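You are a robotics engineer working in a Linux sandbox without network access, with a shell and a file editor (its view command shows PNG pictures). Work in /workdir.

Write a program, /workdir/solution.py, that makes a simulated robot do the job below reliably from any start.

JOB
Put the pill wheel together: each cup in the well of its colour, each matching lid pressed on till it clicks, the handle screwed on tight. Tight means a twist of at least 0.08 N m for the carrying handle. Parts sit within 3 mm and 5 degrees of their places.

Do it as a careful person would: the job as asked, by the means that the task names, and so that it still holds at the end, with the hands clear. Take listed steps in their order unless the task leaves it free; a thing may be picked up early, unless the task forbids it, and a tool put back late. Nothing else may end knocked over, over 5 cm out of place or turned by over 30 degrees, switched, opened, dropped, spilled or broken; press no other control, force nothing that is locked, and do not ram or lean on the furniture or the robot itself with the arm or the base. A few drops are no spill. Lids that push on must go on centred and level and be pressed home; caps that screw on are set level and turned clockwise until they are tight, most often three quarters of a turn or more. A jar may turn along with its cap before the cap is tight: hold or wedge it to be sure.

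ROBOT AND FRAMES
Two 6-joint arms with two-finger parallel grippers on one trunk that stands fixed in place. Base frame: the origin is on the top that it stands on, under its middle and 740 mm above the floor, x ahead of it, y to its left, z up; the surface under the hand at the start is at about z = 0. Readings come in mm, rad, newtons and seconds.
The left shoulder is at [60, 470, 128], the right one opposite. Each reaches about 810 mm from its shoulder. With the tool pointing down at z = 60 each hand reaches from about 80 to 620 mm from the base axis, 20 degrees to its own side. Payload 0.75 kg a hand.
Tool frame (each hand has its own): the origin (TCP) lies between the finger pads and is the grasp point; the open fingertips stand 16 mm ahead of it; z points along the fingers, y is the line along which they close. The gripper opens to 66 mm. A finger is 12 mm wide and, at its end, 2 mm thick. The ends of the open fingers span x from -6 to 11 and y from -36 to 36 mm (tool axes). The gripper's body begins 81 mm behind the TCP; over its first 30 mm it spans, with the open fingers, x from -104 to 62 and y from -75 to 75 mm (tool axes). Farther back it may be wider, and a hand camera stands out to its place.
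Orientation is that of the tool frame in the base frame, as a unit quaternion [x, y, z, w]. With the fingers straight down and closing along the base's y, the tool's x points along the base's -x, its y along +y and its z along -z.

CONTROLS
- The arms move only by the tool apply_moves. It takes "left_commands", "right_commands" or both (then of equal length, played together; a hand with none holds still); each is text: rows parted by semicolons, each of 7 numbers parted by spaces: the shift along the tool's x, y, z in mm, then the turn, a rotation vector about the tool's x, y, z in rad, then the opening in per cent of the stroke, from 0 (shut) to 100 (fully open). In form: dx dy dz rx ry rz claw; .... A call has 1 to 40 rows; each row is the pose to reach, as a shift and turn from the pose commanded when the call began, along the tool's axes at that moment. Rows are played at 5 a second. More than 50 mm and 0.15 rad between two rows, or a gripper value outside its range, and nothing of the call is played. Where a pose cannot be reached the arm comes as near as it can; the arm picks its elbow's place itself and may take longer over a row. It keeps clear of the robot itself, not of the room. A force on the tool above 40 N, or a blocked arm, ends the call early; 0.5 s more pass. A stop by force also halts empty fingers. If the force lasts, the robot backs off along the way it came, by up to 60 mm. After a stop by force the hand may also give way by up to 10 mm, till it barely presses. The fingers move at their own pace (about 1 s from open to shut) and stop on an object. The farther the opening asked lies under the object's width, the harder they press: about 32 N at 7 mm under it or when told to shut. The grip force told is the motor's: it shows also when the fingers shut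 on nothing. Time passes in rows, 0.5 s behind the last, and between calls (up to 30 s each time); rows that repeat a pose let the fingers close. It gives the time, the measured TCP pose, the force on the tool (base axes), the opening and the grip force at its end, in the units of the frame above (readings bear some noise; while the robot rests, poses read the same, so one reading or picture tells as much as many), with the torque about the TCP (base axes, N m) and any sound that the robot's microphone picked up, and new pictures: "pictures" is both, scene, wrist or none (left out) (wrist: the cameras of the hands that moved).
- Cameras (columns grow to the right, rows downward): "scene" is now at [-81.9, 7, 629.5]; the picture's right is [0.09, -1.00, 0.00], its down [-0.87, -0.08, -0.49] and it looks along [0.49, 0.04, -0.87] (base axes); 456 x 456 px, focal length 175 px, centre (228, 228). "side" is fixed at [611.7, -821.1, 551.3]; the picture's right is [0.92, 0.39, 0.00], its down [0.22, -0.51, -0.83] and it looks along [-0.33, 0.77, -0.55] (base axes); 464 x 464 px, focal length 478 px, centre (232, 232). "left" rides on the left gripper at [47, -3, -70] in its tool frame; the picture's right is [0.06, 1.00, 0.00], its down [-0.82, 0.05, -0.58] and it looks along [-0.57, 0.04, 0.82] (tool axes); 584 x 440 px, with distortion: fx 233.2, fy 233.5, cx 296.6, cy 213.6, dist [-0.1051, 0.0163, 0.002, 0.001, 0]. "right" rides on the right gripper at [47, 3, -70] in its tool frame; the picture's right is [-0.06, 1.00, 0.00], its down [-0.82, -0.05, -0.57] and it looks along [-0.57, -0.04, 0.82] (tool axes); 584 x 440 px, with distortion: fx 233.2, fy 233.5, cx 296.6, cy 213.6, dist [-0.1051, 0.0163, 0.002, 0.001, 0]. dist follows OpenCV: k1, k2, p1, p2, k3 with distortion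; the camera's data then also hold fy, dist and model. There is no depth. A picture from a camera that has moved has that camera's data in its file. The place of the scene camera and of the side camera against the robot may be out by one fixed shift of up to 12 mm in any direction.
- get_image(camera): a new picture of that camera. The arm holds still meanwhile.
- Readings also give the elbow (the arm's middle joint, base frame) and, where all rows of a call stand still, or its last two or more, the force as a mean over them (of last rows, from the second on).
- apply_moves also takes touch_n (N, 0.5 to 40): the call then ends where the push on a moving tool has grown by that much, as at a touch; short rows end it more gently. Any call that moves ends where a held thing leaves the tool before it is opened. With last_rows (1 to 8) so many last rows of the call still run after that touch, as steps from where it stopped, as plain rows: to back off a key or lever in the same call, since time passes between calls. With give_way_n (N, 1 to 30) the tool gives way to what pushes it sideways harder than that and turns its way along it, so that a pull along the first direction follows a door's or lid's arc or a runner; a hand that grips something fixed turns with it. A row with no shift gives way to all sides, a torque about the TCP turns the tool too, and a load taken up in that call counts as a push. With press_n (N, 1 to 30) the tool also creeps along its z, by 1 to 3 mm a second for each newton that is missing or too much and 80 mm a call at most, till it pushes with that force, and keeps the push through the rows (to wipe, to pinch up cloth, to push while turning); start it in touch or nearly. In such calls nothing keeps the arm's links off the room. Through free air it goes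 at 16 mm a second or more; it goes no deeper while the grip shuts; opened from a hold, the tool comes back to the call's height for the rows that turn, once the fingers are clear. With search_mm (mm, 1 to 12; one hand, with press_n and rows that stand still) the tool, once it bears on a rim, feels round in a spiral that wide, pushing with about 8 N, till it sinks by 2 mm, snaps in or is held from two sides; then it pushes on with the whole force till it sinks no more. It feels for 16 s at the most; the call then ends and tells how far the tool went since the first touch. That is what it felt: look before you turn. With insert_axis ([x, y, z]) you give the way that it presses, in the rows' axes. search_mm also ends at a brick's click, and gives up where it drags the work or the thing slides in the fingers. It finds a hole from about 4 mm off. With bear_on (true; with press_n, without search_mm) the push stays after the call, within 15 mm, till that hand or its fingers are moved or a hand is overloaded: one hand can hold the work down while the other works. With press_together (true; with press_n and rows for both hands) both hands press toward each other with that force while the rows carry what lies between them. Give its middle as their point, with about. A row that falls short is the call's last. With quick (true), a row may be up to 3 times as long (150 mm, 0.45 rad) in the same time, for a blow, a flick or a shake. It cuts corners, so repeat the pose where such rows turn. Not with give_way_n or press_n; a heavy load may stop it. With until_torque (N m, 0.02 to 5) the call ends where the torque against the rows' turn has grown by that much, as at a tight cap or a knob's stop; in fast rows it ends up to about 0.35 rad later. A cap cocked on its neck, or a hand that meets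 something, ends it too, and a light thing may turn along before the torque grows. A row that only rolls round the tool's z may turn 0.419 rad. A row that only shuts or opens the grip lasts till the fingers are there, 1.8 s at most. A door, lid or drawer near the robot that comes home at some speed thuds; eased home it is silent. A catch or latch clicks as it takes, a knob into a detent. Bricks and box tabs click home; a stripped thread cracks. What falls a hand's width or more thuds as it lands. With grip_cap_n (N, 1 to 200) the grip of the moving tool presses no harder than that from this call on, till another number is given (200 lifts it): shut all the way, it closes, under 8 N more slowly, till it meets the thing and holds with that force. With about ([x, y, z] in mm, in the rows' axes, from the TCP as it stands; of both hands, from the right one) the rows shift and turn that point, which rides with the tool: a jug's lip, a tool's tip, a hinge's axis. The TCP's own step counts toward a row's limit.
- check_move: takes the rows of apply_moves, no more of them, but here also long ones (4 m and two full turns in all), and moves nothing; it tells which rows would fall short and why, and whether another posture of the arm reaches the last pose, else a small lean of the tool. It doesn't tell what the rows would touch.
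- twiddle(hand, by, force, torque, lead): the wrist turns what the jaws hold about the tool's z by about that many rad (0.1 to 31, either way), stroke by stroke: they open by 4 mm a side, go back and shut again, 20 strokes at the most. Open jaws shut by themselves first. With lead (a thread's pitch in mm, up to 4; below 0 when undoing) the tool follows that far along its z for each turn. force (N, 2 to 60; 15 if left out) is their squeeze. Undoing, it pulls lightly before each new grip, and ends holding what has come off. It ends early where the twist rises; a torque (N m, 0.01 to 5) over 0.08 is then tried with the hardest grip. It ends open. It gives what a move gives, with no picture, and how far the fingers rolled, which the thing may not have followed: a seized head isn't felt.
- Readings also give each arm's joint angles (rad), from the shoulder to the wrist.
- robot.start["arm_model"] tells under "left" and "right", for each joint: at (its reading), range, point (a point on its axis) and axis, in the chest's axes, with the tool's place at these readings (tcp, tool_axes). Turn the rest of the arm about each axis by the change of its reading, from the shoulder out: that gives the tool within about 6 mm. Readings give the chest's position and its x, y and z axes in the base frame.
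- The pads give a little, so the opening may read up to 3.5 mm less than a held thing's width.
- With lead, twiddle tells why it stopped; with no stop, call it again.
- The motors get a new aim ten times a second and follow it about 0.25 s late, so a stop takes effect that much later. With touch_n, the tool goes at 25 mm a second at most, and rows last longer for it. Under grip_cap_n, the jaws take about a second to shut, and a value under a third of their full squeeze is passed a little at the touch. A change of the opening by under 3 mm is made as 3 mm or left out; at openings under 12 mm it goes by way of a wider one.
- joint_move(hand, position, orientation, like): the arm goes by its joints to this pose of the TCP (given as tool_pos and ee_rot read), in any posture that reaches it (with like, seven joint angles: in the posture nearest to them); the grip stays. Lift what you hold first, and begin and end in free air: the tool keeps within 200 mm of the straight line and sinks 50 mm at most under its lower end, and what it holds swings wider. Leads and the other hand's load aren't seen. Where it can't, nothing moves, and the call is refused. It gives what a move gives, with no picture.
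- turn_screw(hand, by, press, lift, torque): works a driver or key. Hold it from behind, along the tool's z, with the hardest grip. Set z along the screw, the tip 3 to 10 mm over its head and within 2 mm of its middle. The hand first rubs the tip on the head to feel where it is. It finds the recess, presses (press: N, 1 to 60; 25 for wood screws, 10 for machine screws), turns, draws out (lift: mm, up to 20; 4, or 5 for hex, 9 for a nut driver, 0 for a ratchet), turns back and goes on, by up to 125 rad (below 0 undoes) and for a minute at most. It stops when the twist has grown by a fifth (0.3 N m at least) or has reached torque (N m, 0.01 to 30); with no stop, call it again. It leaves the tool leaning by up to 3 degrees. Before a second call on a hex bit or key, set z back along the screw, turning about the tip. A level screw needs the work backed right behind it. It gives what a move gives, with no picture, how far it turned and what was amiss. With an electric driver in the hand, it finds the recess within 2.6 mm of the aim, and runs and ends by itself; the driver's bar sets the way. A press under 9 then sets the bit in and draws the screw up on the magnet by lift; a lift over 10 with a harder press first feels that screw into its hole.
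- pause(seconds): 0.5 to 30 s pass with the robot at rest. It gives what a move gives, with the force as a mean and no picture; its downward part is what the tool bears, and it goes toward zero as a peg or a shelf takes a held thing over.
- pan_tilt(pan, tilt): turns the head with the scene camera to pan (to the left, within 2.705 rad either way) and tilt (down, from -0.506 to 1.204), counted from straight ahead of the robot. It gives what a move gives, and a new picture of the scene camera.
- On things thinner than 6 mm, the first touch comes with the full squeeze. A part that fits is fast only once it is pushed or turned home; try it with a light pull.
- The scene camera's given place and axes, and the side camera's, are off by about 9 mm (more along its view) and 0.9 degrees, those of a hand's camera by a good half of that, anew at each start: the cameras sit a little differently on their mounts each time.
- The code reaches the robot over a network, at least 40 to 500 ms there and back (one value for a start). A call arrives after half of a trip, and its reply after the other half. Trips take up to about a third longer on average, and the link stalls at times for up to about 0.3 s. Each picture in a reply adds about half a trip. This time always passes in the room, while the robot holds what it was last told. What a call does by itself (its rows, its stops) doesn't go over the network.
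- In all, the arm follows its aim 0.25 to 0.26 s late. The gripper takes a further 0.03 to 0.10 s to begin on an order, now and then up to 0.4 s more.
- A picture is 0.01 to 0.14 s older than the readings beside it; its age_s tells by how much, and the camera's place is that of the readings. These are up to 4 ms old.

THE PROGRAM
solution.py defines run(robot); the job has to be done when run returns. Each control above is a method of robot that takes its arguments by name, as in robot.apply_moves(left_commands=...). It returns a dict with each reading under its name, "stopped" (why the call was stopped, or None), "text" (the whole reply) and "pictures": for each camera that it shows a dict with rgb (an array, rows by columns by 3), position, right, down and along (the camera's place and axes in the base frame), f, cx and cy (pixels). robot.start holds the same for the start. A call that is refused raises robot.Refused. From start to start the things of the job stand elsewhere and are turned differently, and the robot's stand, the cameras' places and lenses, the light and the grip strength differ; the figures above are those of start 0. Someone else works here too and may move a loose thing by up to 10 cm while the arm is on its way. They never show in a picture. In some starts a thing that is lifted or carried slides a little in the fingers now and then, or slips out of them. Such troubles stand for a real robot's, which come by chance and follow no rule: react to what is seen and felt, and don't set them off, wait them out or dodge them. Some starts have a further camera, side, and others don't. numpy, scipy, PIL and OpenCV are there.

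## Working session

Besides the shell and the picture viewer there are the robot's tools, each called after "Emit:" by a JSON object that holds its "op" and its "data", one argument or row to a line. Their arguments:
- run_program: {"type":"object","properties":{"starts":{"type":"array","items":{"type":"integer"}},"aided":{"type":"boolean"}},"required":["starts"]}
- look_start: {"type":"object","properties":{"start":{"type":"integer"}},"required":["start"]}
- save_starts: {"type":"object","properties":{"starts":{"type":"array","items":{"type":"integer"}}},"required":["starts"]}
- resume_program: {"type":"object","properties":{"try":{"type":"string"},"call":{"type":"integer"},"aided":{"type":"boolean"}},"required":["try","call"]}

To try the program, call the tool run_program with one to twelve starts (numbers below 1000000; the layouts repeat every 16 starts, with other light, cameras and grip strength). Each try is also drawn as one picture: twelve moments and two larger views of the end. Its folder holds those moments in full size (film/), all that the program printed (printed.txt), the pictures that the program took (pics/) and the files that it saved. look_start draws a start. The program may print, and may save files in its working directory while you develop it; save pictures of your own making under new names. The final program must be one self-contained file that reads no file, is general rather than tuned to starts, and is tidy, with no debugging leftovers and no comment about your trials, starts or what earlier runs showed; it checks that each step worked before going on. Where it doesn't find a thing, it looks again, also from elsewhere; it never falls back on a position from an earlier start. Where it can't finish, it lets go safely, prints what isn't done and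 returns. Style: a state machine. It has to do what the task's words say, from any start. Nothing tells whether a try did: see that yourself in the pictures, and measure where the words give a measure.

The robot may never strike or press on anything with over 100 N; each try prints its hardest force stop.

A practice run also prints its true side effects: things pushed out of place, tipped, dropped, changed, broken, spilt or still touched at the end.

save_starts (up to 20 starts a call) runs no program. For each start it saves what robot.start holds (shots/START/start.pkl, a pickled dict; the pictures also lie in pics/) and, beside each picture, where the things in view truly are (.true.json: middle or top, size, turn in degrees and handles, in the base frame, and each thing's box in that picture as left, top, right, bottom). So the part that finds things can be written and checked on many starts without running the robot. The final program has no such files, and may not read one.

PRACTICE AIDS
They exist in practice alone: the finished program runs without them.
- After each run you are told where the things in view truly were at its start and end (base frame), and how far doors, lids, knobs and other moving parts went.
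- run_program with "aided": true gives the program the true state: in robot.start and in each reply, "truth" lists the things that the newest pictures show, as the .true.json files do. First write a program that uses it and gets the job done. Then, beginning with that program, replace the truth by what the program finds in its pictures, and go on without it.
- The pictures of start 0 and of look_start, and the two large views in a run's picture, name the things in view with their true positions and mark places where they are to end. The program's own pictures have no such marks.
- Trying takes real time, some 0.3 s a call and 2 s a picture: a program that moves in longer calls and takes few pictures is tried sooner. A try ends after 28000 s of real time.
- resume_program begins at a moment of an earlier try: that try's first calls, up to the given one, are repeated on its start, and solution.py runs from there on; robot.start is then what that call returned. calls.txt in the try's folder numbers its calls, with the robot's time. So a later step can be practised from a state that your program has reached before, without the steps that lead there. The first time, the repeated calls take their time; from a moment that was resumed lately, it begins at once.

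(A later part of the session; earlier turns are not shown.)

```bash
cd /workdir && cat src/b_vision.py
```

```text
# ---------------------------------------------------------------- pictures

Body = namedtuple("Body", "colour pieces hole", defaults=((),))
Fit = namedtuple("Fit", "frame covariance support count")
Sighting = namedtuple("Sighting", "overlap frame")


class Picture:
    """A white-balanced picture with its camera model, colour classes and hidden pixels."""

    def __init__(self, data, frame=None):
        self.focal = np.array([data["f"], data.get("fy", data["f"])])
        self.centre = np.array([data["cx"], data["cy"]])
        self.distortion = np.asarray(data.get("dist", np.zeros(5)), float)
        self.frame = self.stated_frame(data) if frame is None else frame
        rgb = data["rgb"].astype(np.float32)
        self.shape = rgb.shape[:2]
        self.hidden = np.zeros(self.shape, np.uint8)
        tint, self.level = self.neutral(rgb)
        self.rgb = rgb / tint
        self.smooth = cv2.GaussianBlur(self.rgb, (0, 0), 0.6)
        hue, self.saturation, self.value = cv2.split(cv2.cvtColor(self.smooth, cv2.COLOR_RGB2HSV))
        off = np.abs((hue[..., None] - HUES.astype(np.float32) + 180) % 360 - 180)
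        nearest = off.argmin(-1)
        vivid = (self.saturation > 0.27) & (self.saturation * self.value > 0.1 * self.level)
        self.classes = np.where(vivid & (off.min(-1) < HUE_SPREAD[nearest]), nearest, WHITE)

    @staticmethod
    def stated_frame(data):
        axes = np.column_stack([data["right"], data["down"], data["along"]])
        return pose(data["position"], Rotation.from_matrix(axes).as_matrix())

    def neutral(self, rgb):
        """The tint and the brightness of the table top."""
        pixels = np.stack(np.meshgrid(np.arange(2, self.shape[1], 5), np.arange(2, self.shape[0], 5)), -1)
        samples = rgb[pixels[..., 1], pixels[..., 0]]
        table = on_table(self.on_level(pixels, 0.0))
        samples = samples[table] if table.sum() > 200 else samples.reshape(-1, 3)
        brightness = samples.mean(1)
        usable = (brightness > 0.55 * np.percentile(brightness, 80)) & (samples.max(1) < 250)
        if usable.sum() > 50:
            samples, brightness = samples[usable], brightness[usable]
        tints = samples / np.maximum(brightness, 1)[:, None]
        near = np.ones(len(tints), bool)
        for width in (0.3, 0.15, 0.08):
            distance = norm(tints - np.median(tints[near], axis=0))
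            near = distance <= max(width, distance.min())
        return np.median(tints[near], axis=0).clip(0.3), float(np.median(brightness[near]))

    def pixels(self, points):
        """Projects points given in the camera's frame."""
        flat = points[..., :2] / np.maximum(points[..., 2:], 1.0)
        return self.distort(flat.clip(-8, 8)) * self.focal + self.centre

    def distort(self, flat):
        k1, k2, p1, p2, k3 = self.distortion
        x, y = flat[..., 0], flat[..., 1]
        r = np.minimum(x * x + y * y, 5.0)
        gain = 1 + r * (k1 + r * (k2 + r * k3))
        return np.stack([x * gain + 2 * p1 * x * y + p2 * (r + 2 * x * x),
                         y * gain + 2 * p2 * x * y + p1 * (r + 2 * y * y)], -1)

    def project(self, points):
        return self.pixels(carry(inverse(self.frame), points))

    def on_level(self, pixels, height):
        """Where the rays through these pixels meet a level plane."""
        wanted = (np.asarray(pixels, float) - self.centre) / self.focal
        flat = wanted
        for _ in range(10):
            flat = flat + wanted - self.distort(flat)
        rays = np.concatenate([flat, np.ones_like(flat[..., :1])], -1) @ self.frame[:3, :3].T
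        origin = self.frame[:3, 3]
        return origin + rays * (height - origin[2]) / np.minimum(rays[..., 2:], -1e-3)

    def usable(self, pixels, margin=2):
        inside = ((pixels >= margin) & (pixels < np.array(self.shape[::-1]) - 1 - margin)).all(-1)
        return inside & (lookup(self.hidden, pixels) == 0)

    def cover(self, points, canvas=None, value=1):
        """Paints the convex outline of points in the base frame, by default as hidden."""
        canvas = self.hidden if canvas is None else canvas
        hull = cv2.convexHull(np.round(self.project(points) * 8).astype(np.int32))
        cv2.fillConvexPoly(canvas, hull, int(value), shift=3)
        return canvas

    def hide_fingers(self, tool, opening):
        corners = FINGER_OUTLINE + [0, opening / 2, 0]
        outline = np.vstack([np.linspace(a, b, 6) for a, b in zip(corners, np.roll(corners, -1, 0))])
        for side in (-1, 1):
            polygon = np.round(self.project(carry(tool, outline * [1, side, 1]))).astype(np.int32)
            cv2.fillPoly(self.hidden, [polygon], 1)
            cv2.polylines(self.hidden, [polygon], True, 1, 3)
        self.hidden[int(0.9 * self.shape[0]):] = 1


def on_table(points):
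    return (points[..., 0] > -50) & (points[..., 0] < 720) & (np.abs(points[..., 1]) < 660)


def lookup(image, pixels):
    columns = np.round(pixels[..., 0]).clip(0, image.shape[1] - 1).astype(int)
    return image[np.round(pixels[..., 1]).clip(0, image.shape[0] - 1).astype(int), columns]


def sample(image, pixels):
    pixels = pixels.astype(np.float32)
    return cv2.remap(image, pixels[..., 0], pixels[..., 1], cv2.INTER_LINEAR)


def chroma_axis(colour):
    rgb = cv2.cvtColor(np.float32([[[HUES[colour], 1, 1]]]), cv2.COLOR_HSV2RGB)[0, 0]
    return (rgb - rgb.mean()) / norm(rgb - rgb.mean())


# ---------------------------------------------------------------- fitting outlines

def silhouette(picture, frame, piece, spacing=3.5):
    """Points along the outline of a convex piece, with their pixels and outward normals."""
    seen = carry(inverse(picture.frame) @ frame, piece)
    if seen[:, 2].min() < 8:
        return np.zeros((0, 3)), np.zeros((0, 2)), np.zeros((0, 2))
    hull = cv2.convexHull((seen[:, :2] / seen[:, 2:]).astype(np.float32), returnPoints=False).ravel()
    hull = np.r_[hull, hull[0]]
    corners = picture.pixels(seen[hull])
    lengths = np.r_[0, np.cumsum(norm(np.diff(corners, axis=0)))]
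    at = np.linspace(0, lengths[-1], int(np.clip(lengths[-1] / spacing, 12, 300)), endpoint=False)
    points = np.stack([np.interp(at, lengths, piece[hull, i]) for i in range(3)], -1)
    pixels = picture.project(carry(frame, points))
    along = np.roll(pixels, -1, 0) - np.roll(pixels, 1, 0)
    normals = np.c_[along[:, 1], -along[:, 0]] / np.maximum(norm(along), 1e-6)[:, None]
    return points, pixels, normals * np.sign(np.sum(normals * (pixels - pixels.mean(0))))


def visible_outlines(picture, frame, bodies, ground=None):
    """Yields (colour, points, pixels, normals) where a body stands out against plain background."""
    owner = np.zeros(picture.shape, np.uint8)
    distance = [norm(carry(frame, body.pieces[0].mean(0)) - picture.frame[:3, 3]) for body in bodies]
    for index in np.argsort(distance)[::-1]:
        shape = np.zeros_like(owner)
        for piece in bodies[index].pieces:
            picture.cover(carry(frame, piece), shape)
        if len(bodies[index].hole):
            upper, lower = (picture.cover(carry(frame, rim), np.zeros_like(owner)) for rim in bodies[index].hole)
            shape &= ~(upper & lower)
        owner[shape > 0] = index + 1
    edges = [(index + 1, body.colour, piece, 1) for index, body in enumerate(bodies) for piece in body.pieces]
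    edges += [(index + 1, body.colour, rim, -1) for index, body in enumerate(bodies) for rim in body.hole]
    edges += [] if ground is None else [(0, WHITE, ground, 1)]
    for label, colour, piece, outward in edges:
        points, pixels, normals = silhouette(picture, frame, piece)
        normals = normals * outward
        keep = lookup(owner, pixels - 1.5 * normals) == label
        for gap in (1.5, 3.5):
            keep &= lookup(owner, pixels + gap * normals) == 0
        for gap in (-2.5, 2.5):
            keep &= picture.usable(pixels + gap * normals)
        if keep.any():
            yield colour, points[keep], pixels[keep], normals[keep]


def find_edges(picture, colour, pixels, normals, reach):
    """Searches along the normals for the edge of a body. Returns offsets and which were found."""
    offsets = np.arange(-reach - 2.0, reach + 2.01, 0.5)
    path = pixels[:, None] + normals[:, None] * offsets[:, None]
    profile = sample(picture.rgb, path)
    brightness = profile.mean(2)
    chroma = norm(profile - brightness[..., None])
    vividness = chroma / (brightness + 0.1 * picture.level)
    inner, outer = np.s_[:, :-8], np.s_[:, 8:]
    if colour == BLACK:
        signal = -brightness
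        valid = brightness[inner] < 0.7 * brightness[outer]
    elif colour == IVORY:
        tones = np.log(sample(picture.smooth, path) + 0.2 * picture.level) * picture.level
        change = np.diff(tones, axis=1, prepend=tones[:, :1])
        signal = -np.cumsum(norm(change) - 0.2 * change.sum(2), axis=1)
        valid = (vividness[inner] < 0.25) & (norm(tones[inner] - tones[outer]) > 0.06 * picture.level)
    elif colour == WHITE:
        signal = brightness
        valid = ((brightness[inner] > 1.08 * brightness[outer]) & (brightness[outer] > 0.25 * picture.level)
                 & (vividness[inner] < 0.2) & (vividness[outer] < 0.2))
    else:
        signal = profile @ chroma_axis(colour)
        valid = ((signal[inner] > 0.9 * chroma[inner]) & (vividness[inner] > 0.2)
                 & (vividness[outer] < 0.45 * vividness[inner]) & (signal[outer] < 0.5 * signal[inner]))
    usable = picture.usable(path, 0)
    valid &= usable[inner] & usable[outer]
    drop = (signal[:, 3:-5] - signal[:, 5:-3]) * valid * (1 - 0.4 * (offsets[4:-4] / reach) ** 2)
    best, rows = drop.argmax(1), np.arange(len(pixels))
    window = signal[rows[:, None], best[:, None] + np.arange(9)]
    weight = np.maximum(window[:, :-1] - window[:, 1:], 0) ** 2 + 1e-9
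    exact = offsets[best + 4] + weight @ (0.5 * np.arange(8) - 1.75) / weight.sum(1)
    return exact, drop[rows, best] > 0.02 * picture.level


def adjust(project, step, prior, pixels, normals, reach):
    """Robustly moves projected points onto edges. Returns the step, its covariance, the misses."""
    def miss(trial):
        return np.sum((project(trial) - pixels) * normals, axis=1)

    slope = derivative(lambda d: miss(step + d), len(step))
    known = np.linalg.inv(prior)
    for scale in np.geomspace(max(reach / 2, 0.6), max(reach / 7, 0.5), 5):
        error = miss(step)
        weight = 1 / (1 + (error / scale) ** 2) / max(scale, 1.0) ** 2
        covariance = np.linalg.inv(known + slope.T @ (slope * weight[:, None]))
        step = step - covariance @ (slope.T @ (weight * error) + known @ step)
    return step, covariance, miss(step)


def fit_outline(picture, guess, prior, bodies, reaches, ground=None):
    """The pose of known bodies near a guess; the search narrows through the reaches (pixels)."""
    step, covariance, matched, expected = np.zeros(6), prior, 0, 1
    for reach in reaches:
        found, expected = [], 0
        for colour, points, pixels, normals in visible_outlines(picture, guess @ nudge(step), bodies, ground):
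            offsets, ok = find_edges(picture, colour, pixels, normals, reach)
            found.append(np.c_[points, pixels + normals * offsets[:, None], normals][ok])
            expected += len(points)
        found = np.vstack(found + [np.zeros((0, 7))])
        if len(found) < 6:
            return Fit(guess, prior, 0.0, 0)
        step, covariance, misses = adjust(
            lambda trial: picture.project(carry(guess @ nudge(trial), found[:, :3])),
            step, prior, found[:, 3:5], found[:, 5:], reach)
        matched = int(np.sum(np.abs(misses) < 1.0))
    return Fit(guess @ nudge(step), covariance, matched / expected, matched)


def fit_fingers(picture, tool, opening):
    """The pose of the fingers in a hand picture, as a step from the assumed tool pose."""
    spans = ((2, 1, 0.04, 0.7, 20), (3, 2, 0.2, 0.8, 8), (5, 4, 0.3, 0.95, 20))
    corners = FINGER_OUTLINE + [0, opening / 2, 0]
    points, ahead = (np.vstack([(corners[a] + np.linspace(start + lead, end + lead, count)[:, None]
                                 * (corners[b] - corners[a])) * [1, side, 1]
                                for side in (-1, 1) for a, b, start, end, count in spans])
                     for lead in (0.0, 0.01))
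    sides = np.repeat([1, -1], len(points) // 2)[:, None]
    prior = np.diag(np.square([7, 7, 7, 0.012, 0.012, 0.012]))
    step, covariance, support = np.zeros(6), prior, 0.0
    for reach in (40, 30, 16, 8, 4, 3):
        frame = tool @ nudge(step)
        pixels = picture.project(carry(frame, points))
        along = picture.project(carry(frame, ahead)) - pixels
        normals = sides * np.c_[along[:, 1], -along[:, 0]] / norm(along)[:, None]
        offsets, ok = find_edges(picture, BLACK, pixels, normals, reach)
        if ok.sum() < 20:
            return Fit(np.eye(4), prior, 0.0, 0)
        step, covariance, misses = adjust(
            lambda trial: picture.project(carry(tool @ nudge(trial), points[ok])),
            step, prior, (pixels + normals * offsets[:, None])[ok], normals[ok], reach)
        support = np.sum(np.abs(misses) < 1.0) / len(points)
    return Fit(nudge(step), covariance, support, int(ok.sum()))


PLATE_RIM = circle(PLATE_RADIUS, PLATE_TOP - 1.4, count=120)


def pieces_of(kind):
    """A part's shape as convex pieces."""
    profile = PROFILES[kind]
    return [lathe(span) for span in ((profile[:3], profile[2:4], profile[3:]) if kind == "handle" else (profile,))]


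def body_of(part):
    return Body(part.colour, pieces_of(part.kind))


def seat_of(part):
    """Where a part's foot belongs, in the wheel's frame."""
    if part == HANDLE:
        return UP * PLATE_TOP
    return WELLS[part.colour] + UP * LID_SEAT * (part.kind == "lid")


def wheel_bodies(fitted):
    """The seven wells with what they hold."""
    bodies = []
    for colour, well in enumerate(WELLS):
        pieces = [np.vstack([circle(RING_OUTER, z, well) for z in (PLATE_TOP, RING_TOP)])]
        hole = [circle(RING_INNER, z, well) for z in (PLATE_TOP, RING_TOP - 1.2)]
        held = [lathe(PROFILES[part.kind], seat_of(part)) for part in PARTS if part in fitted and part.colour == colour]
        bodies.append(Body(colour, pieces + held, () if held else hole))
    return bodies


# ---------------------------------------------------------------- finding things

def top_view(picture, image, grid, height):
    """An image resampled as seen from above on a level plane; zero where it isn't seen."""
    points = np.dstack([grid, np.full(grid.shape[:2], height)])
    seen = carry(inverse(picture.frame), points)
    pixels = picture.pixels(seen)
    visible = picture.usable(pixels, 0) & (seen[..., 2] > 0.4 * norm(seen))
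    return sample(image.astype(np.float32), pixels) * visible


def table_grid(centre, half_size, cell):
    ticks = np.arange(-half_size, half_size + cell / 2, cell)
    return np.dstack(np.meshgrid(centre[0] + ticks, centre[1] + ticks, indexing="ij"))


def search_wheel(picture, centre, half_size, fitted, cell=2.5):
    """The pose where most wells show their colours, and a score for each well."""
    grid = table_grid(centre, half_size + 95, cell)
    radius = norm(table_grid((0, 0), 30, cell))
    brightness = picture.rgb.mean(2)
    chroma = picture.rgb - brightness[..., None]
    responses = []
    for colour in range(7):
        along = chroma @ chroma_axis(colour)
        across = np.sqrt(np.maximum(np.sum(chroma ** 2, axis=2) - along ** 2, 0))
        strength = ((along - 2.0 * across) / (brightness + 0.1 * picture.level) / 0.25).clip(0, 1)
        filled = Part("cup", colour) in fitted
        top = PLATE_TOP + HEIGHT["cup"] - 3 if filled else RING_TOP - 2
        footprint = np.minimum(*(top_view(picture, strength, grid, z) for z in (PLATE_TOP + 3, top)))
        solid = (radius < 19) if filled else (radius > 17.5) & (radius < 23)
        clear = (radius > 26) & (radius < 30) | ((radius < 11) & (not filled))
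        kernel = solid / solid.sum() - 0.7 * clear / clear.sum()
        response = cv2.filter2D(footprint, -1, kernel.astype(np.float32))
        responses.append(np.sqrt(cv2.GaussianBlur(response, (0, 0), 2.0 / cell).clip(0)))
    border = int(round(70 / cell))
    rows, columns = np.array(grid.shape[:2]) - 2 * border
    best = (-1.0, None, None)
    for yaw in np.arange(0, 2 * np.pi, 0.05):
        shifts = border + np.round(carry(about_z(yaw), WELLS)[:, :2] / cell).astype(int)
        scores = np.array([r[i:i + rows, j:j + columns] for r, (i, j) in zip(responses, shifts)])
        total = scores.sum(0)
        i, j = np.unravel_index(total.argmax(), total.shape)
        if total[i, j] > best[0]:
            best = (total[i, j], pose([*grid[i + border, j + border], 0]) @ about_z(yaw), scores[:, i, j])
    return best[1:]


def find_sheets(picture, wheel, cell=5.0):
    """The outlines on the table of big pale things that stand at its far side."""
    grid = table_grid((90, 0), 650, cell)
    busy = top_view(picture, (picture.value > 1.25 * picture.level) | (picture.classes != WHITE), grid, 0.0) > 0.5
    busy &= (norm(grid - wheel[:2, 3]) > PLATE_RADIUS + 25) & (np.abs(grid[..., 1]) < 540)
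    busy[-1] = True
    busy = cv2.morphologyEx(busy.astype(np.uint8), cv2.MORPH_CLOSE, np.ones((3, 3), np.uint8))
    solid = cv2.fillPoly(np.zeros_like(busy), contours(busy), 1)
    solid = cv2.morphologyEx(solid, cv2.MORPH_OPEN, np.ones((9, 31), np.uint8))
    hulls = [cv2.convexHull(contour)[:, 0] for contour in contours(solid) if contour[:, 0, 1].max() == len(grid) - 1]
    return [grid[hull[:, 1], hull[:, 0]] for hull in hulls]


def contours(mask):
    return cv2.findContours(mask, cv2.RETR_EXTERNAL, cv2.CHAIN_APPROX_SIMPLE)[0]


def pale_mask(picture):
    """Where the picture is colourless and brighter than the table round about."""
    shrink = max(1.0, 130 * picture.focal[0] / picture.frame[2, 3] / 31)
    brightness = np.where(picture.hidden > 0, picture.level, picture.value).clip(0, 255).astype(np.uint8)
    small = cv2.resize(brightness, None, fx=1 / shrink, fy=1 / shrink, interpolation=cv2.INTER_AREA)
    background = cv2.resize(cv2.medianBlur(small, 31), picture.shape[::-1])
    return (picture.value > 1.2 * np.maximum(background, 0.6 * picture.level)) & (picture.saturation < 0.38)


def blobs(picture, colour):
    """Filled masks of the patches of one colour."""
    shown = picture.hidden == 0
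    mask = pale_mask(picture) if colour == IVORY else picture.classes == colour
    joiner = np.ones((3, 3) if colour == IVORY else (5, 5), np.uint8)
    for contour in contours(cv2.morphologyEx((mask & shown).astype(np.uint8), cv2.MORPH_CLOSE, joiner)):
        if cv2.contourArea(contour) >= 14:
            outline = contour if colour == IVORY else cv2.convexHull(contour)
            yield cv2.fillPoly(np.zeros(picture.shape, np.uint8), [outline], 1) & shown


def plain_around(picture, blob):
    """How much of a blob's surroundings looks like bare table."""
    near, far = (cv2.dilate(blob, np.ones((size, size), np.uint8)) for size in (7, 15))
    ring = (far > near) & (picture.hidden == 0)
    plain = (picture.classes[ring] == WHITE) & (np.abs(picture.value[ring] / picture.level - 0.9) < 0.45)
    return plain.sum() / max(len(plain), 1)


def centroid(mask):
    moments = cv2.moments(mask, True)
    return np.array([moments["m10"], moments["m01"]]) / max(moments["m00"], 1)


def shape_mask(picture, frame, pieces):
    shape = np.zeros(picture.shape, np.uint8)
    for piece in pieces:
        picture.cover(carry(frame, piece), shape)
    return shape & (picture.hidden == 0)


def match_blob(picture, blob, pieces, attitude):
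    """Shifts a shape over the table until it covers a blob."""
    middle = carry(attitude, np.vstack(pieces).mean(0))
    wanted = picture.on_level(centroid(blob), middle[2])
    frame = pose(wanted - middle) @ attitude
    for last in (False, False, True):
        shape = shape_mask(picture, frame, pieces)
        if last or not shape.any():
            shown = picture.usable(picture.project(carry(frame, np.vstack(pieces)))).mean()
            overlap = np.count_nonzero(shape & blob) / np.count_nonzero(shape | blob)
            return Sighting(overlap * min(1.0, 0.3 + shown), frame)
        frame = pose(wanted - picture.on_level(centroid(shape), middle[2])) @ frame


def lying(kind, yaw):
    return pose(UP * RADIUS[kind]) @ about_z(yaw) @ about_y(np.pi / 2) @ pose(-UP * HEIGHT[kind] / 2)


def match_part(picture, blob, kind, may_lie):
    """The best reading of a blob as a part that stands on the table, or else lies on it."""
    pieces = pieces_of(kind)
    best = match_blob(picture, blob, pieces, np.eye(4))
    size = np.count_nonzero(blob) / max(np.count_nonzero(shape_mask(picture, best.frame, pieces)), 1)
    if not may_lie or best.overlap > 0.93 or not 0.3 < size < 3:
        return best
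    match = lambda yaw: match_blob(picture, blob, pieces, lying(kind, yaw))
    overlap = lambda sighting: sighting.overlap
    rough = max(map(match, np.arange(0, 2 * np.pi if kind == "handle" else np.pi, np.pi / 8)), key=overlap)
    fine = max(map(match, bearing(rough.frame[:, 2]) + np.array([-0.16, -0.08, 0, 0.08, 0.16])), key=overlap)
    return fine if fine.overlap > best.overlap + 0.03 else best
```

```bash
cd /workdir && cat src/c_arm.py src/d_table.py
```

```text
# ---------------------------------------------------------------- arms

def forward(joints):
    """The tool's pose from the shoulder."""
    waist, shoulder, elbow, twist, pitch, roll = joints
    return (about_z(waist) @ about_y(shoulder + ELBOW_CRANK) @ pose(UP * UPPER_ARM)
            @ about_y(elbow - ELBOW_CRANK) @ pose(UP * FOREARM)
            @ about_z(twist) @ about_y(pitch) @ pose(UP * HAND) @ about_z(roll))


def joints_for(tool):
    """The joint angles for a tool pose given from the shoulder; the elbow stays up."""
    wrist = tool[:3, 3] - HAND * tool[:3, 2]
    cosine = (wrist @ wrist - UPPER_ARM ** 2 - FOREARM ** 2) / (2 * UPPER_ARM * FOREARM)
    bend = np.arccos(np.clip(cosine, -1, 1))
    lean = np.arctan2(norm(wrist[:2]), wrist[2]) - np.arctan2(FOREARM * np.sin(bend),
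                                                              UPPER_ARM + FOREARM * np.cos(bend))
    rest = (about_z(bearing(wrist)) @ about_y(lean + bend))[:3, :3].T @ tool[:3, :3]
    return np.array([bearing(wrist), lean - ELBOW_CRANK, bend + ELBOW_CRANK, bearing(rest[:, 2]),
                     np.arccos(np.clip(rest[2, 2], -1, 1)), np.arctan2(rest[2, 1], -rest[2, 0])])


class Interrupted(Exception):
    """A move ended early: by force, because a held thing was lost, or for lack of reach."""


class Arm:
    """One arm, moved by joint angles so that the play of each joint can be allowed for."""

    def __init__(self, robot, name):
        self.robot, self.name = robot, name
        start = robot.start
        self.shoulder = pose(np.add(start["arm_model"][name]["point"][1], start["chest position"]))
        side = -1 if name == "left" else 1
        self.mirror = np.array([side, 1, 1, side, 1, side])
        self.errors = np.zeros(12)
        self.learned_lag = np.zeros((2, 6))
        self.wanted_opening, self.clicked = STROKE, False
        self.read(start)
        self.aim, self.aim_known = self.joints.copy(), False
        self.mount = inverse(self.stated(self.joints)) @ Picture.stated_frame(start["pictures"][name])

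    def stated(self, joints):
        return self.shoulder @ forward(joints)

    def tool(self, errors=None):
        """Where the fingers truly are."""
        return self.stated(self.joints + (self.errors if errors is None else errors)[:6])

    def camera(self, errors=None):
        errors = self.errors if errors is None else errors
        return self.tool(errors) @ nudge(errors[6:]) @ self.mount

    def solve(self, tool):
        """The joint readings at which the fingers truly have this pose."""
        return joints_for(inverse(self.shoulder) @ tool) - self.errors[:6]

    def read(self, reply):
        """Takes in a reply; the finely read tool pose sharpens the coarsely read joints."""
        value = lambda key: np.array(reply[f"{self.name}_{key}"], float)
        joints = value("joint angles")[REAL_JOINTS] * self.mirror
        tool = inverse(pose(value("tool_pos"), Rotation.from_quat(value("ee_rot")).as_matrix()))
        misfit = lambda d: np.r_[step_of(tool @ self.stated(joints + d)) / ([0.1] * 3 + [1e-3] * 3), d / 6e-4]
        self.joints = joints - np.linalg.lstsq(derivative(misfit, 6), misfit(np.zeros(6)), rcond=None)[0]
        self.opening = float(value("gripper_width"))
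        self.force, self.torque, self.reply = value("contact_force"), value("torque"), reply
        self.clicked |= "snap" in str(reply.get("heard"))

    def lag(self, joints, rising):
        """How far each joint comes to rest from its command, by the way that it moved."""
        load = (norm(forward(joints)[:2, 3]) - 300) / 240
        usual = np.array([[2, 30 + 20 * load, 10 + 3 * load, 2, 5, 3],
                          [-2, -1 + 7 * load, -2 + 2 * load, -2, -3, -3]]) / 1000 + self.learned_lag
        return np.where(rising, usual[1], usual[0])

    def jump(self, joints):
        """Goes to these joint angles by an absolute command, which also makes the command known."""
        tool = self.stated(joints)
        reply = self.robot.joint_move(hand=self.name, position=tool[:3, 3].tolist(),
                                      orientation=Rotation.from_matrix(tool[:3, :3]).as_quat().tolist(),
                                      like=np.insert(joints * self.mirror, 2, 0.0).tolist())
        self.read(reply)
        self.aim, self.aim_known = joints.copy(), not reply["stopped"]

    def play(self, commands, look=False, **options):
        """Sends joint commands as rows. Returns why the robot stopped, if it did."""
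        for first in range(0, len(commands), 40):
            rows = commands[first:first + 40]
            origin, claw = inverse(self.stated(self.aim)), 100 * self.wanted_opening / STROKE
            text = ";".join(" ".join(f"{value:.5f}" for value in [*step_of(origin @ self.stated(row)), claw])
                            for row in rows)
            pictures = "wrist" if look and first + 40 >= len(commands) else "none"
            reply = self.robot.apply_moves(**{f"{self.name}_commands": text}, pictures=pictures, **options)
            self.read(reply)
            self.aim = rows[-1]
            stopped = reply["stopped"] or ("out of reach" if "out of reach" in reply["text"] else None)
            if stopped:
                self.aim, self.aim_known = self.joints.copy(), False
                return stopped
        return None

    def rows(self, start, end, pace, eased=True):
        """Joint commands from start to end, none more than pace (mm) from the one before."""
        count = 1
        while True:
            shares = np.linspace(0, 1, count + 1)
            shares = 1 - (1 - shares) ** 1.5 if eased else shares
            path = start + shares[:, None] * (end - start)
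            frames = [self.stated(joints) for joints in path]
            steps = np.array([step_of(inverse(a) @ b) for a, b in zip(frames, frames[1:])])
            excess = max(norm(steps[:, :3]).max() / pace, norm(steps[:, 3:]).max() / 0.14)
            if excess <= 1:
                return list(path[1:])
            count = max(count + 1, int(count * excess))

    def go(self, *goals, pace=40.0, look=False, free=True):
        """Moves through goals given as joint readings. In free air it learns the joints' lag."""
        commands, at, aim = [], self.joints, self.aim
        for goal in goals:
            rising, slight = goal > at, np.abs(goal - at) < SLIGHT_TURN
            taut = np.where(slight, aim, at - self.lag(at, rising))
            end = np.where(slight, aim + goal - at, goal - self.lag(goal, rising))
            commands += self.rows(aim, taut, 45.0, eased=False) + self.rows(taut, end, pace)
            before, at, aim = at, goal, end
        stopped = self.play(commands + [aim], look)
        if stopped:
            raise Interrupted(stopped)
        if free:
            moved = np.where(rising, 1, -1) * (self.joints - before) > 2 * SLIGHT_TURN
            surprise = (self.joints - self.aim - self.lag(self.joints, rising)).clip(-0.01, 0.01)
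            self.learned_lag[rising.astype(int), np.arange(6)] += 0.5 * surprise * moved

    def reach(self, tool, **options):
        self.go(self.solve(tool), **options)

    def follow(self, tools, newtons, **options):
        """Passes through close-set poses while pressing down. Returns why it stopped, if it did."""
        commands, at, lead = [], self.joints, self.aim - self.joints
        for joints in map(self.solve, tools):
            lead = np.clip(lead + 5 * (joints - at), -self.lag(joints, False), -self.lag(joints, True))
            commands += self.rows(commands[-1] if commands else self.aim,
                                  joints + lead + self.push(newtons, joints), 30.0, eased=False)
            at = joints
        return self.play(commands, **options)

    def set_fingers(self, opening, squeeze=200, look=False):
        self.wanted_opening = float(np.clip(opening, 0, STROKE))
        self.play([self.aim] * 4, look, grip_cap_n=squeeze)

    @staticmethod
    def push(newtons, joints):
        """The change of the joint commands that presses straight down with this force."""
        sinking = derivative(lambda d: -forward(joints + d)[2, 3], 6) / 1000
        return newtons * sinking / STIFFNESS

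    def picture(self):
        """The hand camera's picture of the present moment."""
        pictures = self.reply.get("pictures") or {}
        if self.name not in pictures:
            pictures = self.robot.get_image(camera=self.name)["pictures"]
        picture = Picture(pictures[self.name], self.camera())
        picture.hide_fingers(self.tool(), self.opening)
        return picture


def hand_attitude(heading, lean):
    """Fingers down, the camera behind as seen along heading, the fingertips leaning ahead."""
    return about_z(heading) @ about_y(np.pi - lean)


class Tracker:
    """A Kalman filter over the errors of both arms and the place of the wheel."""

    WHEEL = np.s_[24:27]
    LOCAL = spread(0.4, 0.4, 0.004, 0.004)

    def __init__(self, arms):
        self.state = np.zeros(27)
        joints, mount = [0.03, 0.012, 0.012, 0.04, 0.035, 0.02], [7, 7, 7, 0.012, 0.012, 0.012]
        self.covariance = np.diag(np.square((joints + mount) * 2 + [1, 1, 0.01]))
        self.slots = {arm: np.s_[12 * index:12 * index + 12] for index, arm in enumerate(arms)}
        for arm, slot in self.slots.items():
            arm.errors = self.state[slot]

    def wheel(self, state=None):
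        x, y, yaw = (self.state if state is None else state)[self.WHEEL]
        return pose([x, y, 0]) @ about_z(yaw)

    def place_wheel(self, frame):
        self.state[self.WHEEL] = *frame[:2, 3], bearing(frame[:, 0])
        self.loosen_wheel(30, 0.2)

    def loosen_wheel(self, shift, turn):
        self.covariance[self.WHEEL, self.WHEEL] += np.diag(np.square([shift, shift, turn]))

    def update(self, slope, prior, step, covariance):
        """Takes over what a fit made of a prediction with this slope and prior."""
        gain = self.covariance @ slope.T @ np.linalg.inv(prior)
        self.state += gain @ step
        self.covariance += gain @ (covariance - prior) @ gain.T

    def see_fingers(self, arm):
        """Finds how the camera sits on the hand."""
        picture = arm.picture()
        picture.hidden[:] = 0
        fit = fit_fingers(picture, arm.tool(), arm.opening)
        if fit.support > 0.6:
            mount = np.arange(27)[self.slots[arm]][6:]
            self.state[mount] = step_of(inverse(fit.frame) @ nudge(self.state[mount]))
            self.covariance[np.ix_(mount, mount)] = 4 * fit.covariance + spread(0.3, 0.3, 0.002, 0.002)
        return fit.support > 0.6

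    def prediction(self, arm):
        """How the wheel would seem displaced by each error, and the covariance of that."""
        back = inverse(self.wheel()) @ arm.camera()

        def displacement(change):
            state = self.state + change
            return step_of(back @ inverse(arm.camera(state[self.slots[arm]])) @ self.wheel(state))

        slope = derivative(displacement, 27)
        return slope, slope @ self.covariance @ slope.T + self.LOCAL

    def see_wheel(self, arm, picture, bodies, reaches=(12, 6, 3, 2)):
        """Fits the wheel near its expected place. Returns the fit, or None where it isn't there."""
        for loose in (False, True):
            picture.frame = arm.camera()
            slope, prior = self.prediction(arm)
            fit = fit_outline(picture, self.wheel(), prior, bodies, reaches, PLATE_RIM)
            if fit.support < 0.5 or fit.count < 60:
                return None
            step = step_of(inverse(self.wheel()) @ fit.frame)
            if loose or step @ np.linalg.solve(prior, step) < 25:
                break
            self.loosen_wheel(10, 0.1)
        unmodelled = 0.03 * norm(step[:3]) + 3 * norm(step[3:])
        self.update(slope, prior, step, fit.covariance + unmodelled ** 2 * spread(1, 1, 0.005, 0.005))
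        seen = inverse(picture.frame) @ fit.frame
        picture.frame = arm.camera()
        return fit._replace(frame=picture.frame @ seen)

    def recentre(self, arm, frame):
        """Starts the next fit from a rough sighting of the wheel."""
        level = [0, 1, 5]
        step = step_of(inverse(self.wheel()) @ frame)[level]
        slope, prior = self.prediction(arm)
        if step @ np.linalg.solve((prior + spread(6, 0, 0, 0.05))[np.ix_(level, level)], step) > 12:
            self.place_wheel(frame)
        else:
            prior = prior[np.ix_(level, level)]
            self.update(slope[level], prior, step, prior)

# ---------------------------------------------------------------- the table

def middle_of(part, frame):
    return carry(frame, UP * HEIGHT[part.kind] / 2)


class Table:
    """What is known of the things on the table."""

    def __init__(self, tracker):
        self.tracker = tracker
        self.loose = {}
        self.fitted = set()
        self.sheets = []
        self.mirages = []

    def seat(self, part, wheel=None):
        return (self.tracker.wheel() if wheel is None else wheel) @ pose(seat_of(part))

    def obstacles(self, but=None):
        """Upright cylinders as rows of x, y, radius and height, without one part and its well."""
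        rows = list(ROBOT_BODY) + [(*self.tracker.wheel()[:2, 3], PLATE_RADIUS, PLATE_TOP)]
        for part in PARTS:
            kind = part.kind
            if part in self.fitted and part.colour != getattr(but, "colour", None):
                foot = self.seat(part)[:3, 3]
                rows.append((*foot[:2], RADIUS[kind], foot[2] + HEIGHT[kind]))
            elif part in self.loose and part != but:
                frame = self.loose[part]
                top = carry(frame, lathe(PROFILES[kind]))[:, 2].max()
                rows += [(*carry(frame, UP * HEIGHT[kind] * share)[:2], RADIUS[kind], top) for share in (0.15, 0.5, 0.85)]
        for outline in self.sheets:
            front = outline[:, 0].min()
            rows += [(front + back, y, 30, height) for back, height in ((25, 70), (70, 150), (115, 260))
                     for y in np.arange(outline[:, 1].min(), outline[:, 1].max() + 20, 40)]
        return np.array(rows)

    def hide_wells(self, picture):
        """Hides the wells with what they hold, against which no outline can be trusted."""
        wheel = self.tracker.wheel()
        for colour, well in enumerate(WELLS):
            top = max([RING_TOP] + [seat_of(part)[2] + HEIGHT[part.kind] for part in self.fitted if part.colour == colour])
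            picture.cover(carry(wheel, np.vstack([circle(RING_OUTER + 1.5, z, well) for z in (PLATE_TOP, top + 1)])))

    def hide_known(self, picture):
        """Hides the wheel and the sheet, whose colours could be taken for loose parts."""
        wheel = self.tracker.wheel()
        slack = 0.015 * norm(picture.frame[:3, 3] - wheel[:3, 3])
        shapes = [lathe(((PLATE_RADIUS + slack, 0), (PLATE_RADIUS + slack, RING_TOP)))]
        shapes += [lathe([(RADIUS[part.kind] + slack, z) for z in (0, HEIGHT[part.kind] + slack)], seat_of(part))
                   for part in self.fitted]
        for shape in shapes:
            picture.cover(carry(wheel, shape))
        for outline in self.sheets:
            picture.cover(np.c_[outline, np.zeros(len(outline))])

    def note(self, picture, around=None):
        """Updates the places of the loose parts in a head picture, or in a hand picture round a spot.

        Returns the parts that it found.
        """
        self.hide_known(picture)
        seen = set()
        for colour in (*range(7), IVORY):
            wanted = [part for part in PARTS if part.colour == colour and part not in self.fitted]
            readings = [[self.reading(picture, blob, part, around) for part in wanted]
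                        for blob in (blobs(picture, colour) if wanted else ())]
            scores = np.array([[score for score, _ in row] for row in readings]).reshape(len(readings), len(wanted))
            for row, column in zip(*linear_sum_assignment(scores, maximize=True)):
                if scores[row, column] > 0:
                    self.loose[wanted[column]] = readings[row][column][1]
                    seen.add(wanted[column])
        return seen

    def reading(self, picture, blob, part, around):
        """How well a blob passes for a part (zero if not at all), and the part's pose if so."""
        close, spot = around is not None, picture.on_level(centroid(blob), 15.0)
        moved = norm((spot - middle_of(part, self.loose[part]))[:2]) if part in self.loose else 0.0
        if not on_table(spot) or (close and (norm((spot - around)[:2]) > 170 or moved > 170)):
            return 0.0, None
        overlap, frame = match_part(picture, blob, part.kind, may_lie=close or part == HANDLE)
        least = (0.7 if part == HANDLE else 0.8) if close else 0.5
        brighter = np.log(np.median(picture.value[blob > 0]) / picture.level).clip(-0.6, 0.6)
        score = overlap + 0.5 * plain_around(picture, blob) + 0.3 * brighter * (-1 if part.kind == "cup" else 1)
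        if close:
            score += 0.15 * (moved < 35)
        else:
            score -= 0.3 * (spot[0] > 640 or abs(spot[1]) > 600)
            score -= 0.6 * any(other == part and norm((spot - place)[:2]) < 35 for other, place in self.mirages)
        return max(score - 0.7, 0.0) * (overlap > least), frame
```

```bash
cd /workdir && cat src/e_plan.py
```

```text
# ---------------------------------------------------------------- planning

Move = namedtuple("Move", "cost arm grip spin spot")  # the spot is None for a move into the wheel
Stroke = namedtuple("Stroke", "cost arm tool angle")

GRASP_HEIGHT = {"cup": 27.0, "lid": 8.0, "handle": 68.0}
CARRY_HEIGHT = 70.0
WIDE = 58.0
UPRIGHT_LEANS = (0.0, 0.15, 0.3, 0.42, 0.54, 0.65, -0.15, -0.3)
RIGHTING_LEANS = np.array([0.87, 1.05, 1.25, -0.7, -0.85, -1.0])
FULL_TURN = np.linspace(0, 2 * np.pi, 24, endpoint=False)


def hand_points(opening):
    """Points on the fingers, the gripper's body, the camera and the wrist, in the tool frame."""
    sections = ((16, -2, 9, 3), (4, -7, 11, 8), (-10, -12, 14, 14), (-22, -16, 16, 20), (-46, -25, 29, 23))
    fingers = [(x, side * (opening / 2 + y), z) for z, low, high, thick in sections
               for x in (low, high) for y in (0, thick) for side in (-1, 1)]
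    body = [(x, y, z) for x in np.linspace(-104, 62, 7) for y in np.linspace(-75, 75, 7) for z in (-81, -111)]
    camera = [(x, y, -62) for x in (35, 62) for y in (-15, 15)]
    return np.vstack([fingers, body, camera, circle(55, -150, count=8), circle(55, -210, count=8)])


def clearance(points, obstacles):
    gaps = np.hypot(points[:, :1] - obstacles[:, 0], points[:, 1:2] - obstacles[:, 1]) - obstacles[:, 2]
    return np.maximum(gaps, points[:, 2:] - obstacles[:, 3]).min()


def grip_of(kind, lean):
    """A part's pose in the tool frame, where the fingers lean by this much against its axis."""
    on_roll_axis = kind == "handle" and lean == 0
    pad = (FINGERTIP - 4 * UP) * [not on_roll_axis, 1, 1]
    return inverse(pose(UP * GRASP_HEIGHT[kind]) @ hand_attitude(0, lean) @ pose(-pad))


def hover(tool, height):
    """A pose this much higher than the tool's, and drawn back a little along the fingers."""
    back = tool @ pose(-35 * UP)
    return raised(back, height - (back - tool)[2, 3])


def turned_about(axis, angle, tool):
    return pose(axis[:3, 3]) @ about_z(angle) @ pose(-axis[:3, 3]) @ tool


def strain(arm, tool, least_bend):
    """How awkward a pose is for an arm; infinite where it can't be held well."""
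    waist, shoulder, elbow, twist, pitch, roll = arm.solve(tool)
    bend = elbow - ELBOW_CRANK
    if not (least_bend < bend < 2.7 and 0.3 < pitch < 2.1 and -1.7 < shoulder < 1.15
            and abs(twist) < 2.0 and max(abs(waist), abs(roll)) < 2.9):
        return np.inf
    return (max(1 - bend, 0) / 0.2) ** 2 + (max(0.7 - pitch, 0) / 0.2) ** 2 + (twist / 0.6) ** 2 + (roll / 2.5) ** 2


class Planner:
    """Chooses the arm, the grip and the hand's poses for the next move of one part."""

    def __init__(self, arms, table, part, failures):
        self.arms, self.table, self.part, self.failures = arms, table, part, failures
        self.obstacles = table.obstacles(but=part)
        self.hands = {opening: hand_points(opening) for opening in (WIDE, 2 * RADIUS[part.kind] + 12)}

    def cost(self, arm, tool, rise, wide=False):
        """Of working at a pose that is approached from this high above."""
        total = strain(arm, tool, 0.66)
        if total == np.inf or max(strain(arm, high, 0.47) for high in (raised(tool, rise), hover(tool, rise))) == np.inf:
            return np.inf
        hand = self.hands[WIDE if wide else 2 * RADIUS[self.part.kind] + 12]
        points = carry(tool, hand)
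        gap = min(clearance(np.vstack([points, carry(hover(tool, rise), hand)]), self.obstacles),
                  points[hand[:, 2] < -50, 2].min())
        if gap < 1 or points[:, 2].min() < 0.8:
            return np.inf
        again = sum(other is arm and norm(step_of(inverse(failed) @ tool) / ([30] * 3 + [0.3] * 3)) < 1
                    for other, failed in self.failures)
        return total + (max(14 - gap, 0) / 3) ** 2 + (tool[2, 1] / 0.1) ** 2 + 3 * again

    def cheapest(self, arm, tools, rise, wide=False, travel=0.0):
        """The cost and the index of the best among some poses."""
        costs = [self.cost(arm, tool, rise, wide) + travel * min(norm(arm.solve(tool) - arm.joints), 3)
                 for tool in tools]
        return min(costs), int(np.argmin(costs))

    def placing(self, arm, grip, spot, travel=0.0):
        """The cost and the tool's pose for putting the held part on a spot or into the wheel."""
        if spot is None and self.part == HANDLE:
            stroke = self.stroke(arm, grip, CARRY_HEIGHT - PLATE_TOP)
            return stroke.cost, stroke.tool
        frame = self.table.seat(self.part) if spot is None else spot
        middle = pose(middle_of(self.part, frame))
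        tools = [turned_about(middle, yaw, frame @ inverse(grip)) for yaw in FULL_TURN]
        cost, index = self.cheapest(arm, tools, CARRY_HEIGHT - frame[2, 3] * (spot is None), travel=travel)
        return cost, tools[index]

    def stroke(self, arm, grip, rise):
        """The longest clockwise turn that an arm can give the handle on its stud."""
        seat = self.table.seat(HANDLE)[:3, 3]
        step = 0.2
        headings = bearing(seat - arm.shoulder[:3, 3]) + np.arange(2.8, -2.9, -step)
        tools = [pose(seat) @ about_z(heading) @ inverse(grip) for heading in headings]
        costs = np.array([self.cost(arm, tool, rise) for tool in tools] + [np.inf])
        lengths = [np.argmax(costs[first:] > 15) for first in range(len(tools))]
        first = int(np.argmax(lengths))
        angle = step * (lengths[first] - 1)
        if angle < 0.7:
            return Stroke(np.inf, arm, None, 0.0)
        return Stroke(costs[first:first + lengths[first]].mean() + 20 / angle, arm, tools[first], angle)

    def best_stroke(self):
        strokes = [self.stroke(arm, grip_of("handle", lean), 35) for arm in self.arms for lean in UPRIGHT_LEANS[:6]]
        return min(strokes, key=lambda stroke: stroke.cost + 1.5 * min(norm(stroke.arm.joints - PARKED), 1) * -1)

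    def spots(self, arm, near, count=8):
        """Free places on the table that suit this arm and the one that is to finish the part."""
        seat = self.table.seat(self.part)[:3, 3]
        finisher = min(self.arms, key=lambda other: norm(other.shoulder[:3, 3] - seat) - 40 * (other is arm))
        grid = table_grid((290, 0), 450, 30.0).reshape(-1, 2)
        grid = grid[(grid[:, 0] > 70) & (grid[:, 0] < 540)]
        x, y, radius, height = self.obstacles.T
        free = (np.hypot(grid[:, :1] - x, grid[:, 1:] - y) - radius - 0.25 * (height.clip(60, 260) - 60)).min(1)
        costs = (np.maximum(80 - free, 0) / 15) ** 2 + norm(grid - near[:2]) / 150
        for user in (arm, finisher):
            distance = norm(grid - user.shoulder[:2, 3])
            costs += (np.maximum(distance - 440, 0) / 70) ** 2 + (np.maximum(330 - distance, 0) / 40) ** 2
        costs[free < HEIGHT[self.part.kind] / 2 + 32] = np.inf
        while count and costs.min() < np.inf:
            place = grid[costs.argmin()]
            yield costs.min(), np.r_[place, 0]
            costs[norm(grid - place) < 50] = np.inf
            count -= 1

    def best_spot(self, arm, grip, near, rests):
        """The cost and the part's pose for laying it down in one of these attitudes."""
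        options = [(cost + self.placing(arm, grip, pose(place) @ rest)[0], pose(place) @ rest)
                   for cost, place in self.spots(arm, near) for rest in rests]
        return min(options, key=lambda option: option[0], default=(np.inf, None))

    def move(self, frame):
        """The best move for the part: into the wheel if it can be, else a step toward that."""
        kind, upright = self.part.kind, [np.eye(4)]
        on_side = [lying(kind, 0) @ about_z(spin) for spin in (0, np.pi)]
        if frame[2, 2] > 0.7:
            stages = (UPRIGHT_LEANS, 0.0, None), (UPRIGHT_LEANS, 0.0, upright)
        elif frame[2, 2] > -0.7:
            stages = (RIGHTING_LEANS, 0.9, upright), (np.pi / 2 + np.array([0, -0.3, 0.3]), 1.6, on_side)
        else:
            stages = ((np.pi - RIGHTING_LEANS, 2.3, on_side),)
        best = Move(np.inf, None, None, None, None)
        for detour, (leans, natural, rests) in zip((0, 25), stages):
            for lean in leans:
                for arm in self.arms:
                    grip = grip_of(kind, lean)
                    tools = [frame @ about_z(spin) @ inverse(grip) for spin in FULL_TURN]
                    cost, index = self.cheapest(arm, tools, CARRY_HEIGHT, wide=True, travel=1.5)
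                    cost += detour + ((abs(wrap(lean)) - natural) / 0.35) ** 2
                    if cost < best.cost:
                        more, spot = ((self.placing(arm, grip, None)[0], None) if rests is None
                                      else self.best_spot(arm, grip, frame[:3, 3], rests))
                        if cost + more < best.cost:
                            best = Move(cost + more, arm, grip, FULL_TURN[index], spot)
            if best.cost < 30:
                break
        return best if best.arm else None


def route(arm, goal, obstacles, points):
    """Joint waypoints to a goal, with a detour where the straight way comes too near something."""
    def gap(joints):
        body = carry(arm.stated(joints + arm.errors[:6]), points)
        return min(clearance(body, obstacles), body[:, 2].min())

    def narrowest(way):
        legs = zip([arm.joints] + way, way)
        return min(gap(joints) for start, end in legs for joints in np.linspace(start, end, 14))

    def drawn_in(joints, share):
        return joints + share * (PARKED - joints) * [0, 1, 1, 1, 1, 0]

    start, middle = arm.joints, (arm.joints + goal) / 2
    ways = [[goal], [drawn_in(middle, 0.2), goal], [drawn_in(middle, 0.45), goal],
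            [np.r_[start[:5], goal[5]], goal], [np.r_[goal[:5], start[5]], goal]]
    ways += [[drawn_in(start, share), drawn_in(goal, share), goal] for share in (0.25, 0.5, 1.0)]
    enough, gaps = min(gap(start) - 2, gap(goal) - 2, 14), []
    for way in ways:
        gaps.append(narrowest(way))
        if gaps[-1] >= enough:
            break
    return ways[int(np.argmax(gaps))]
```

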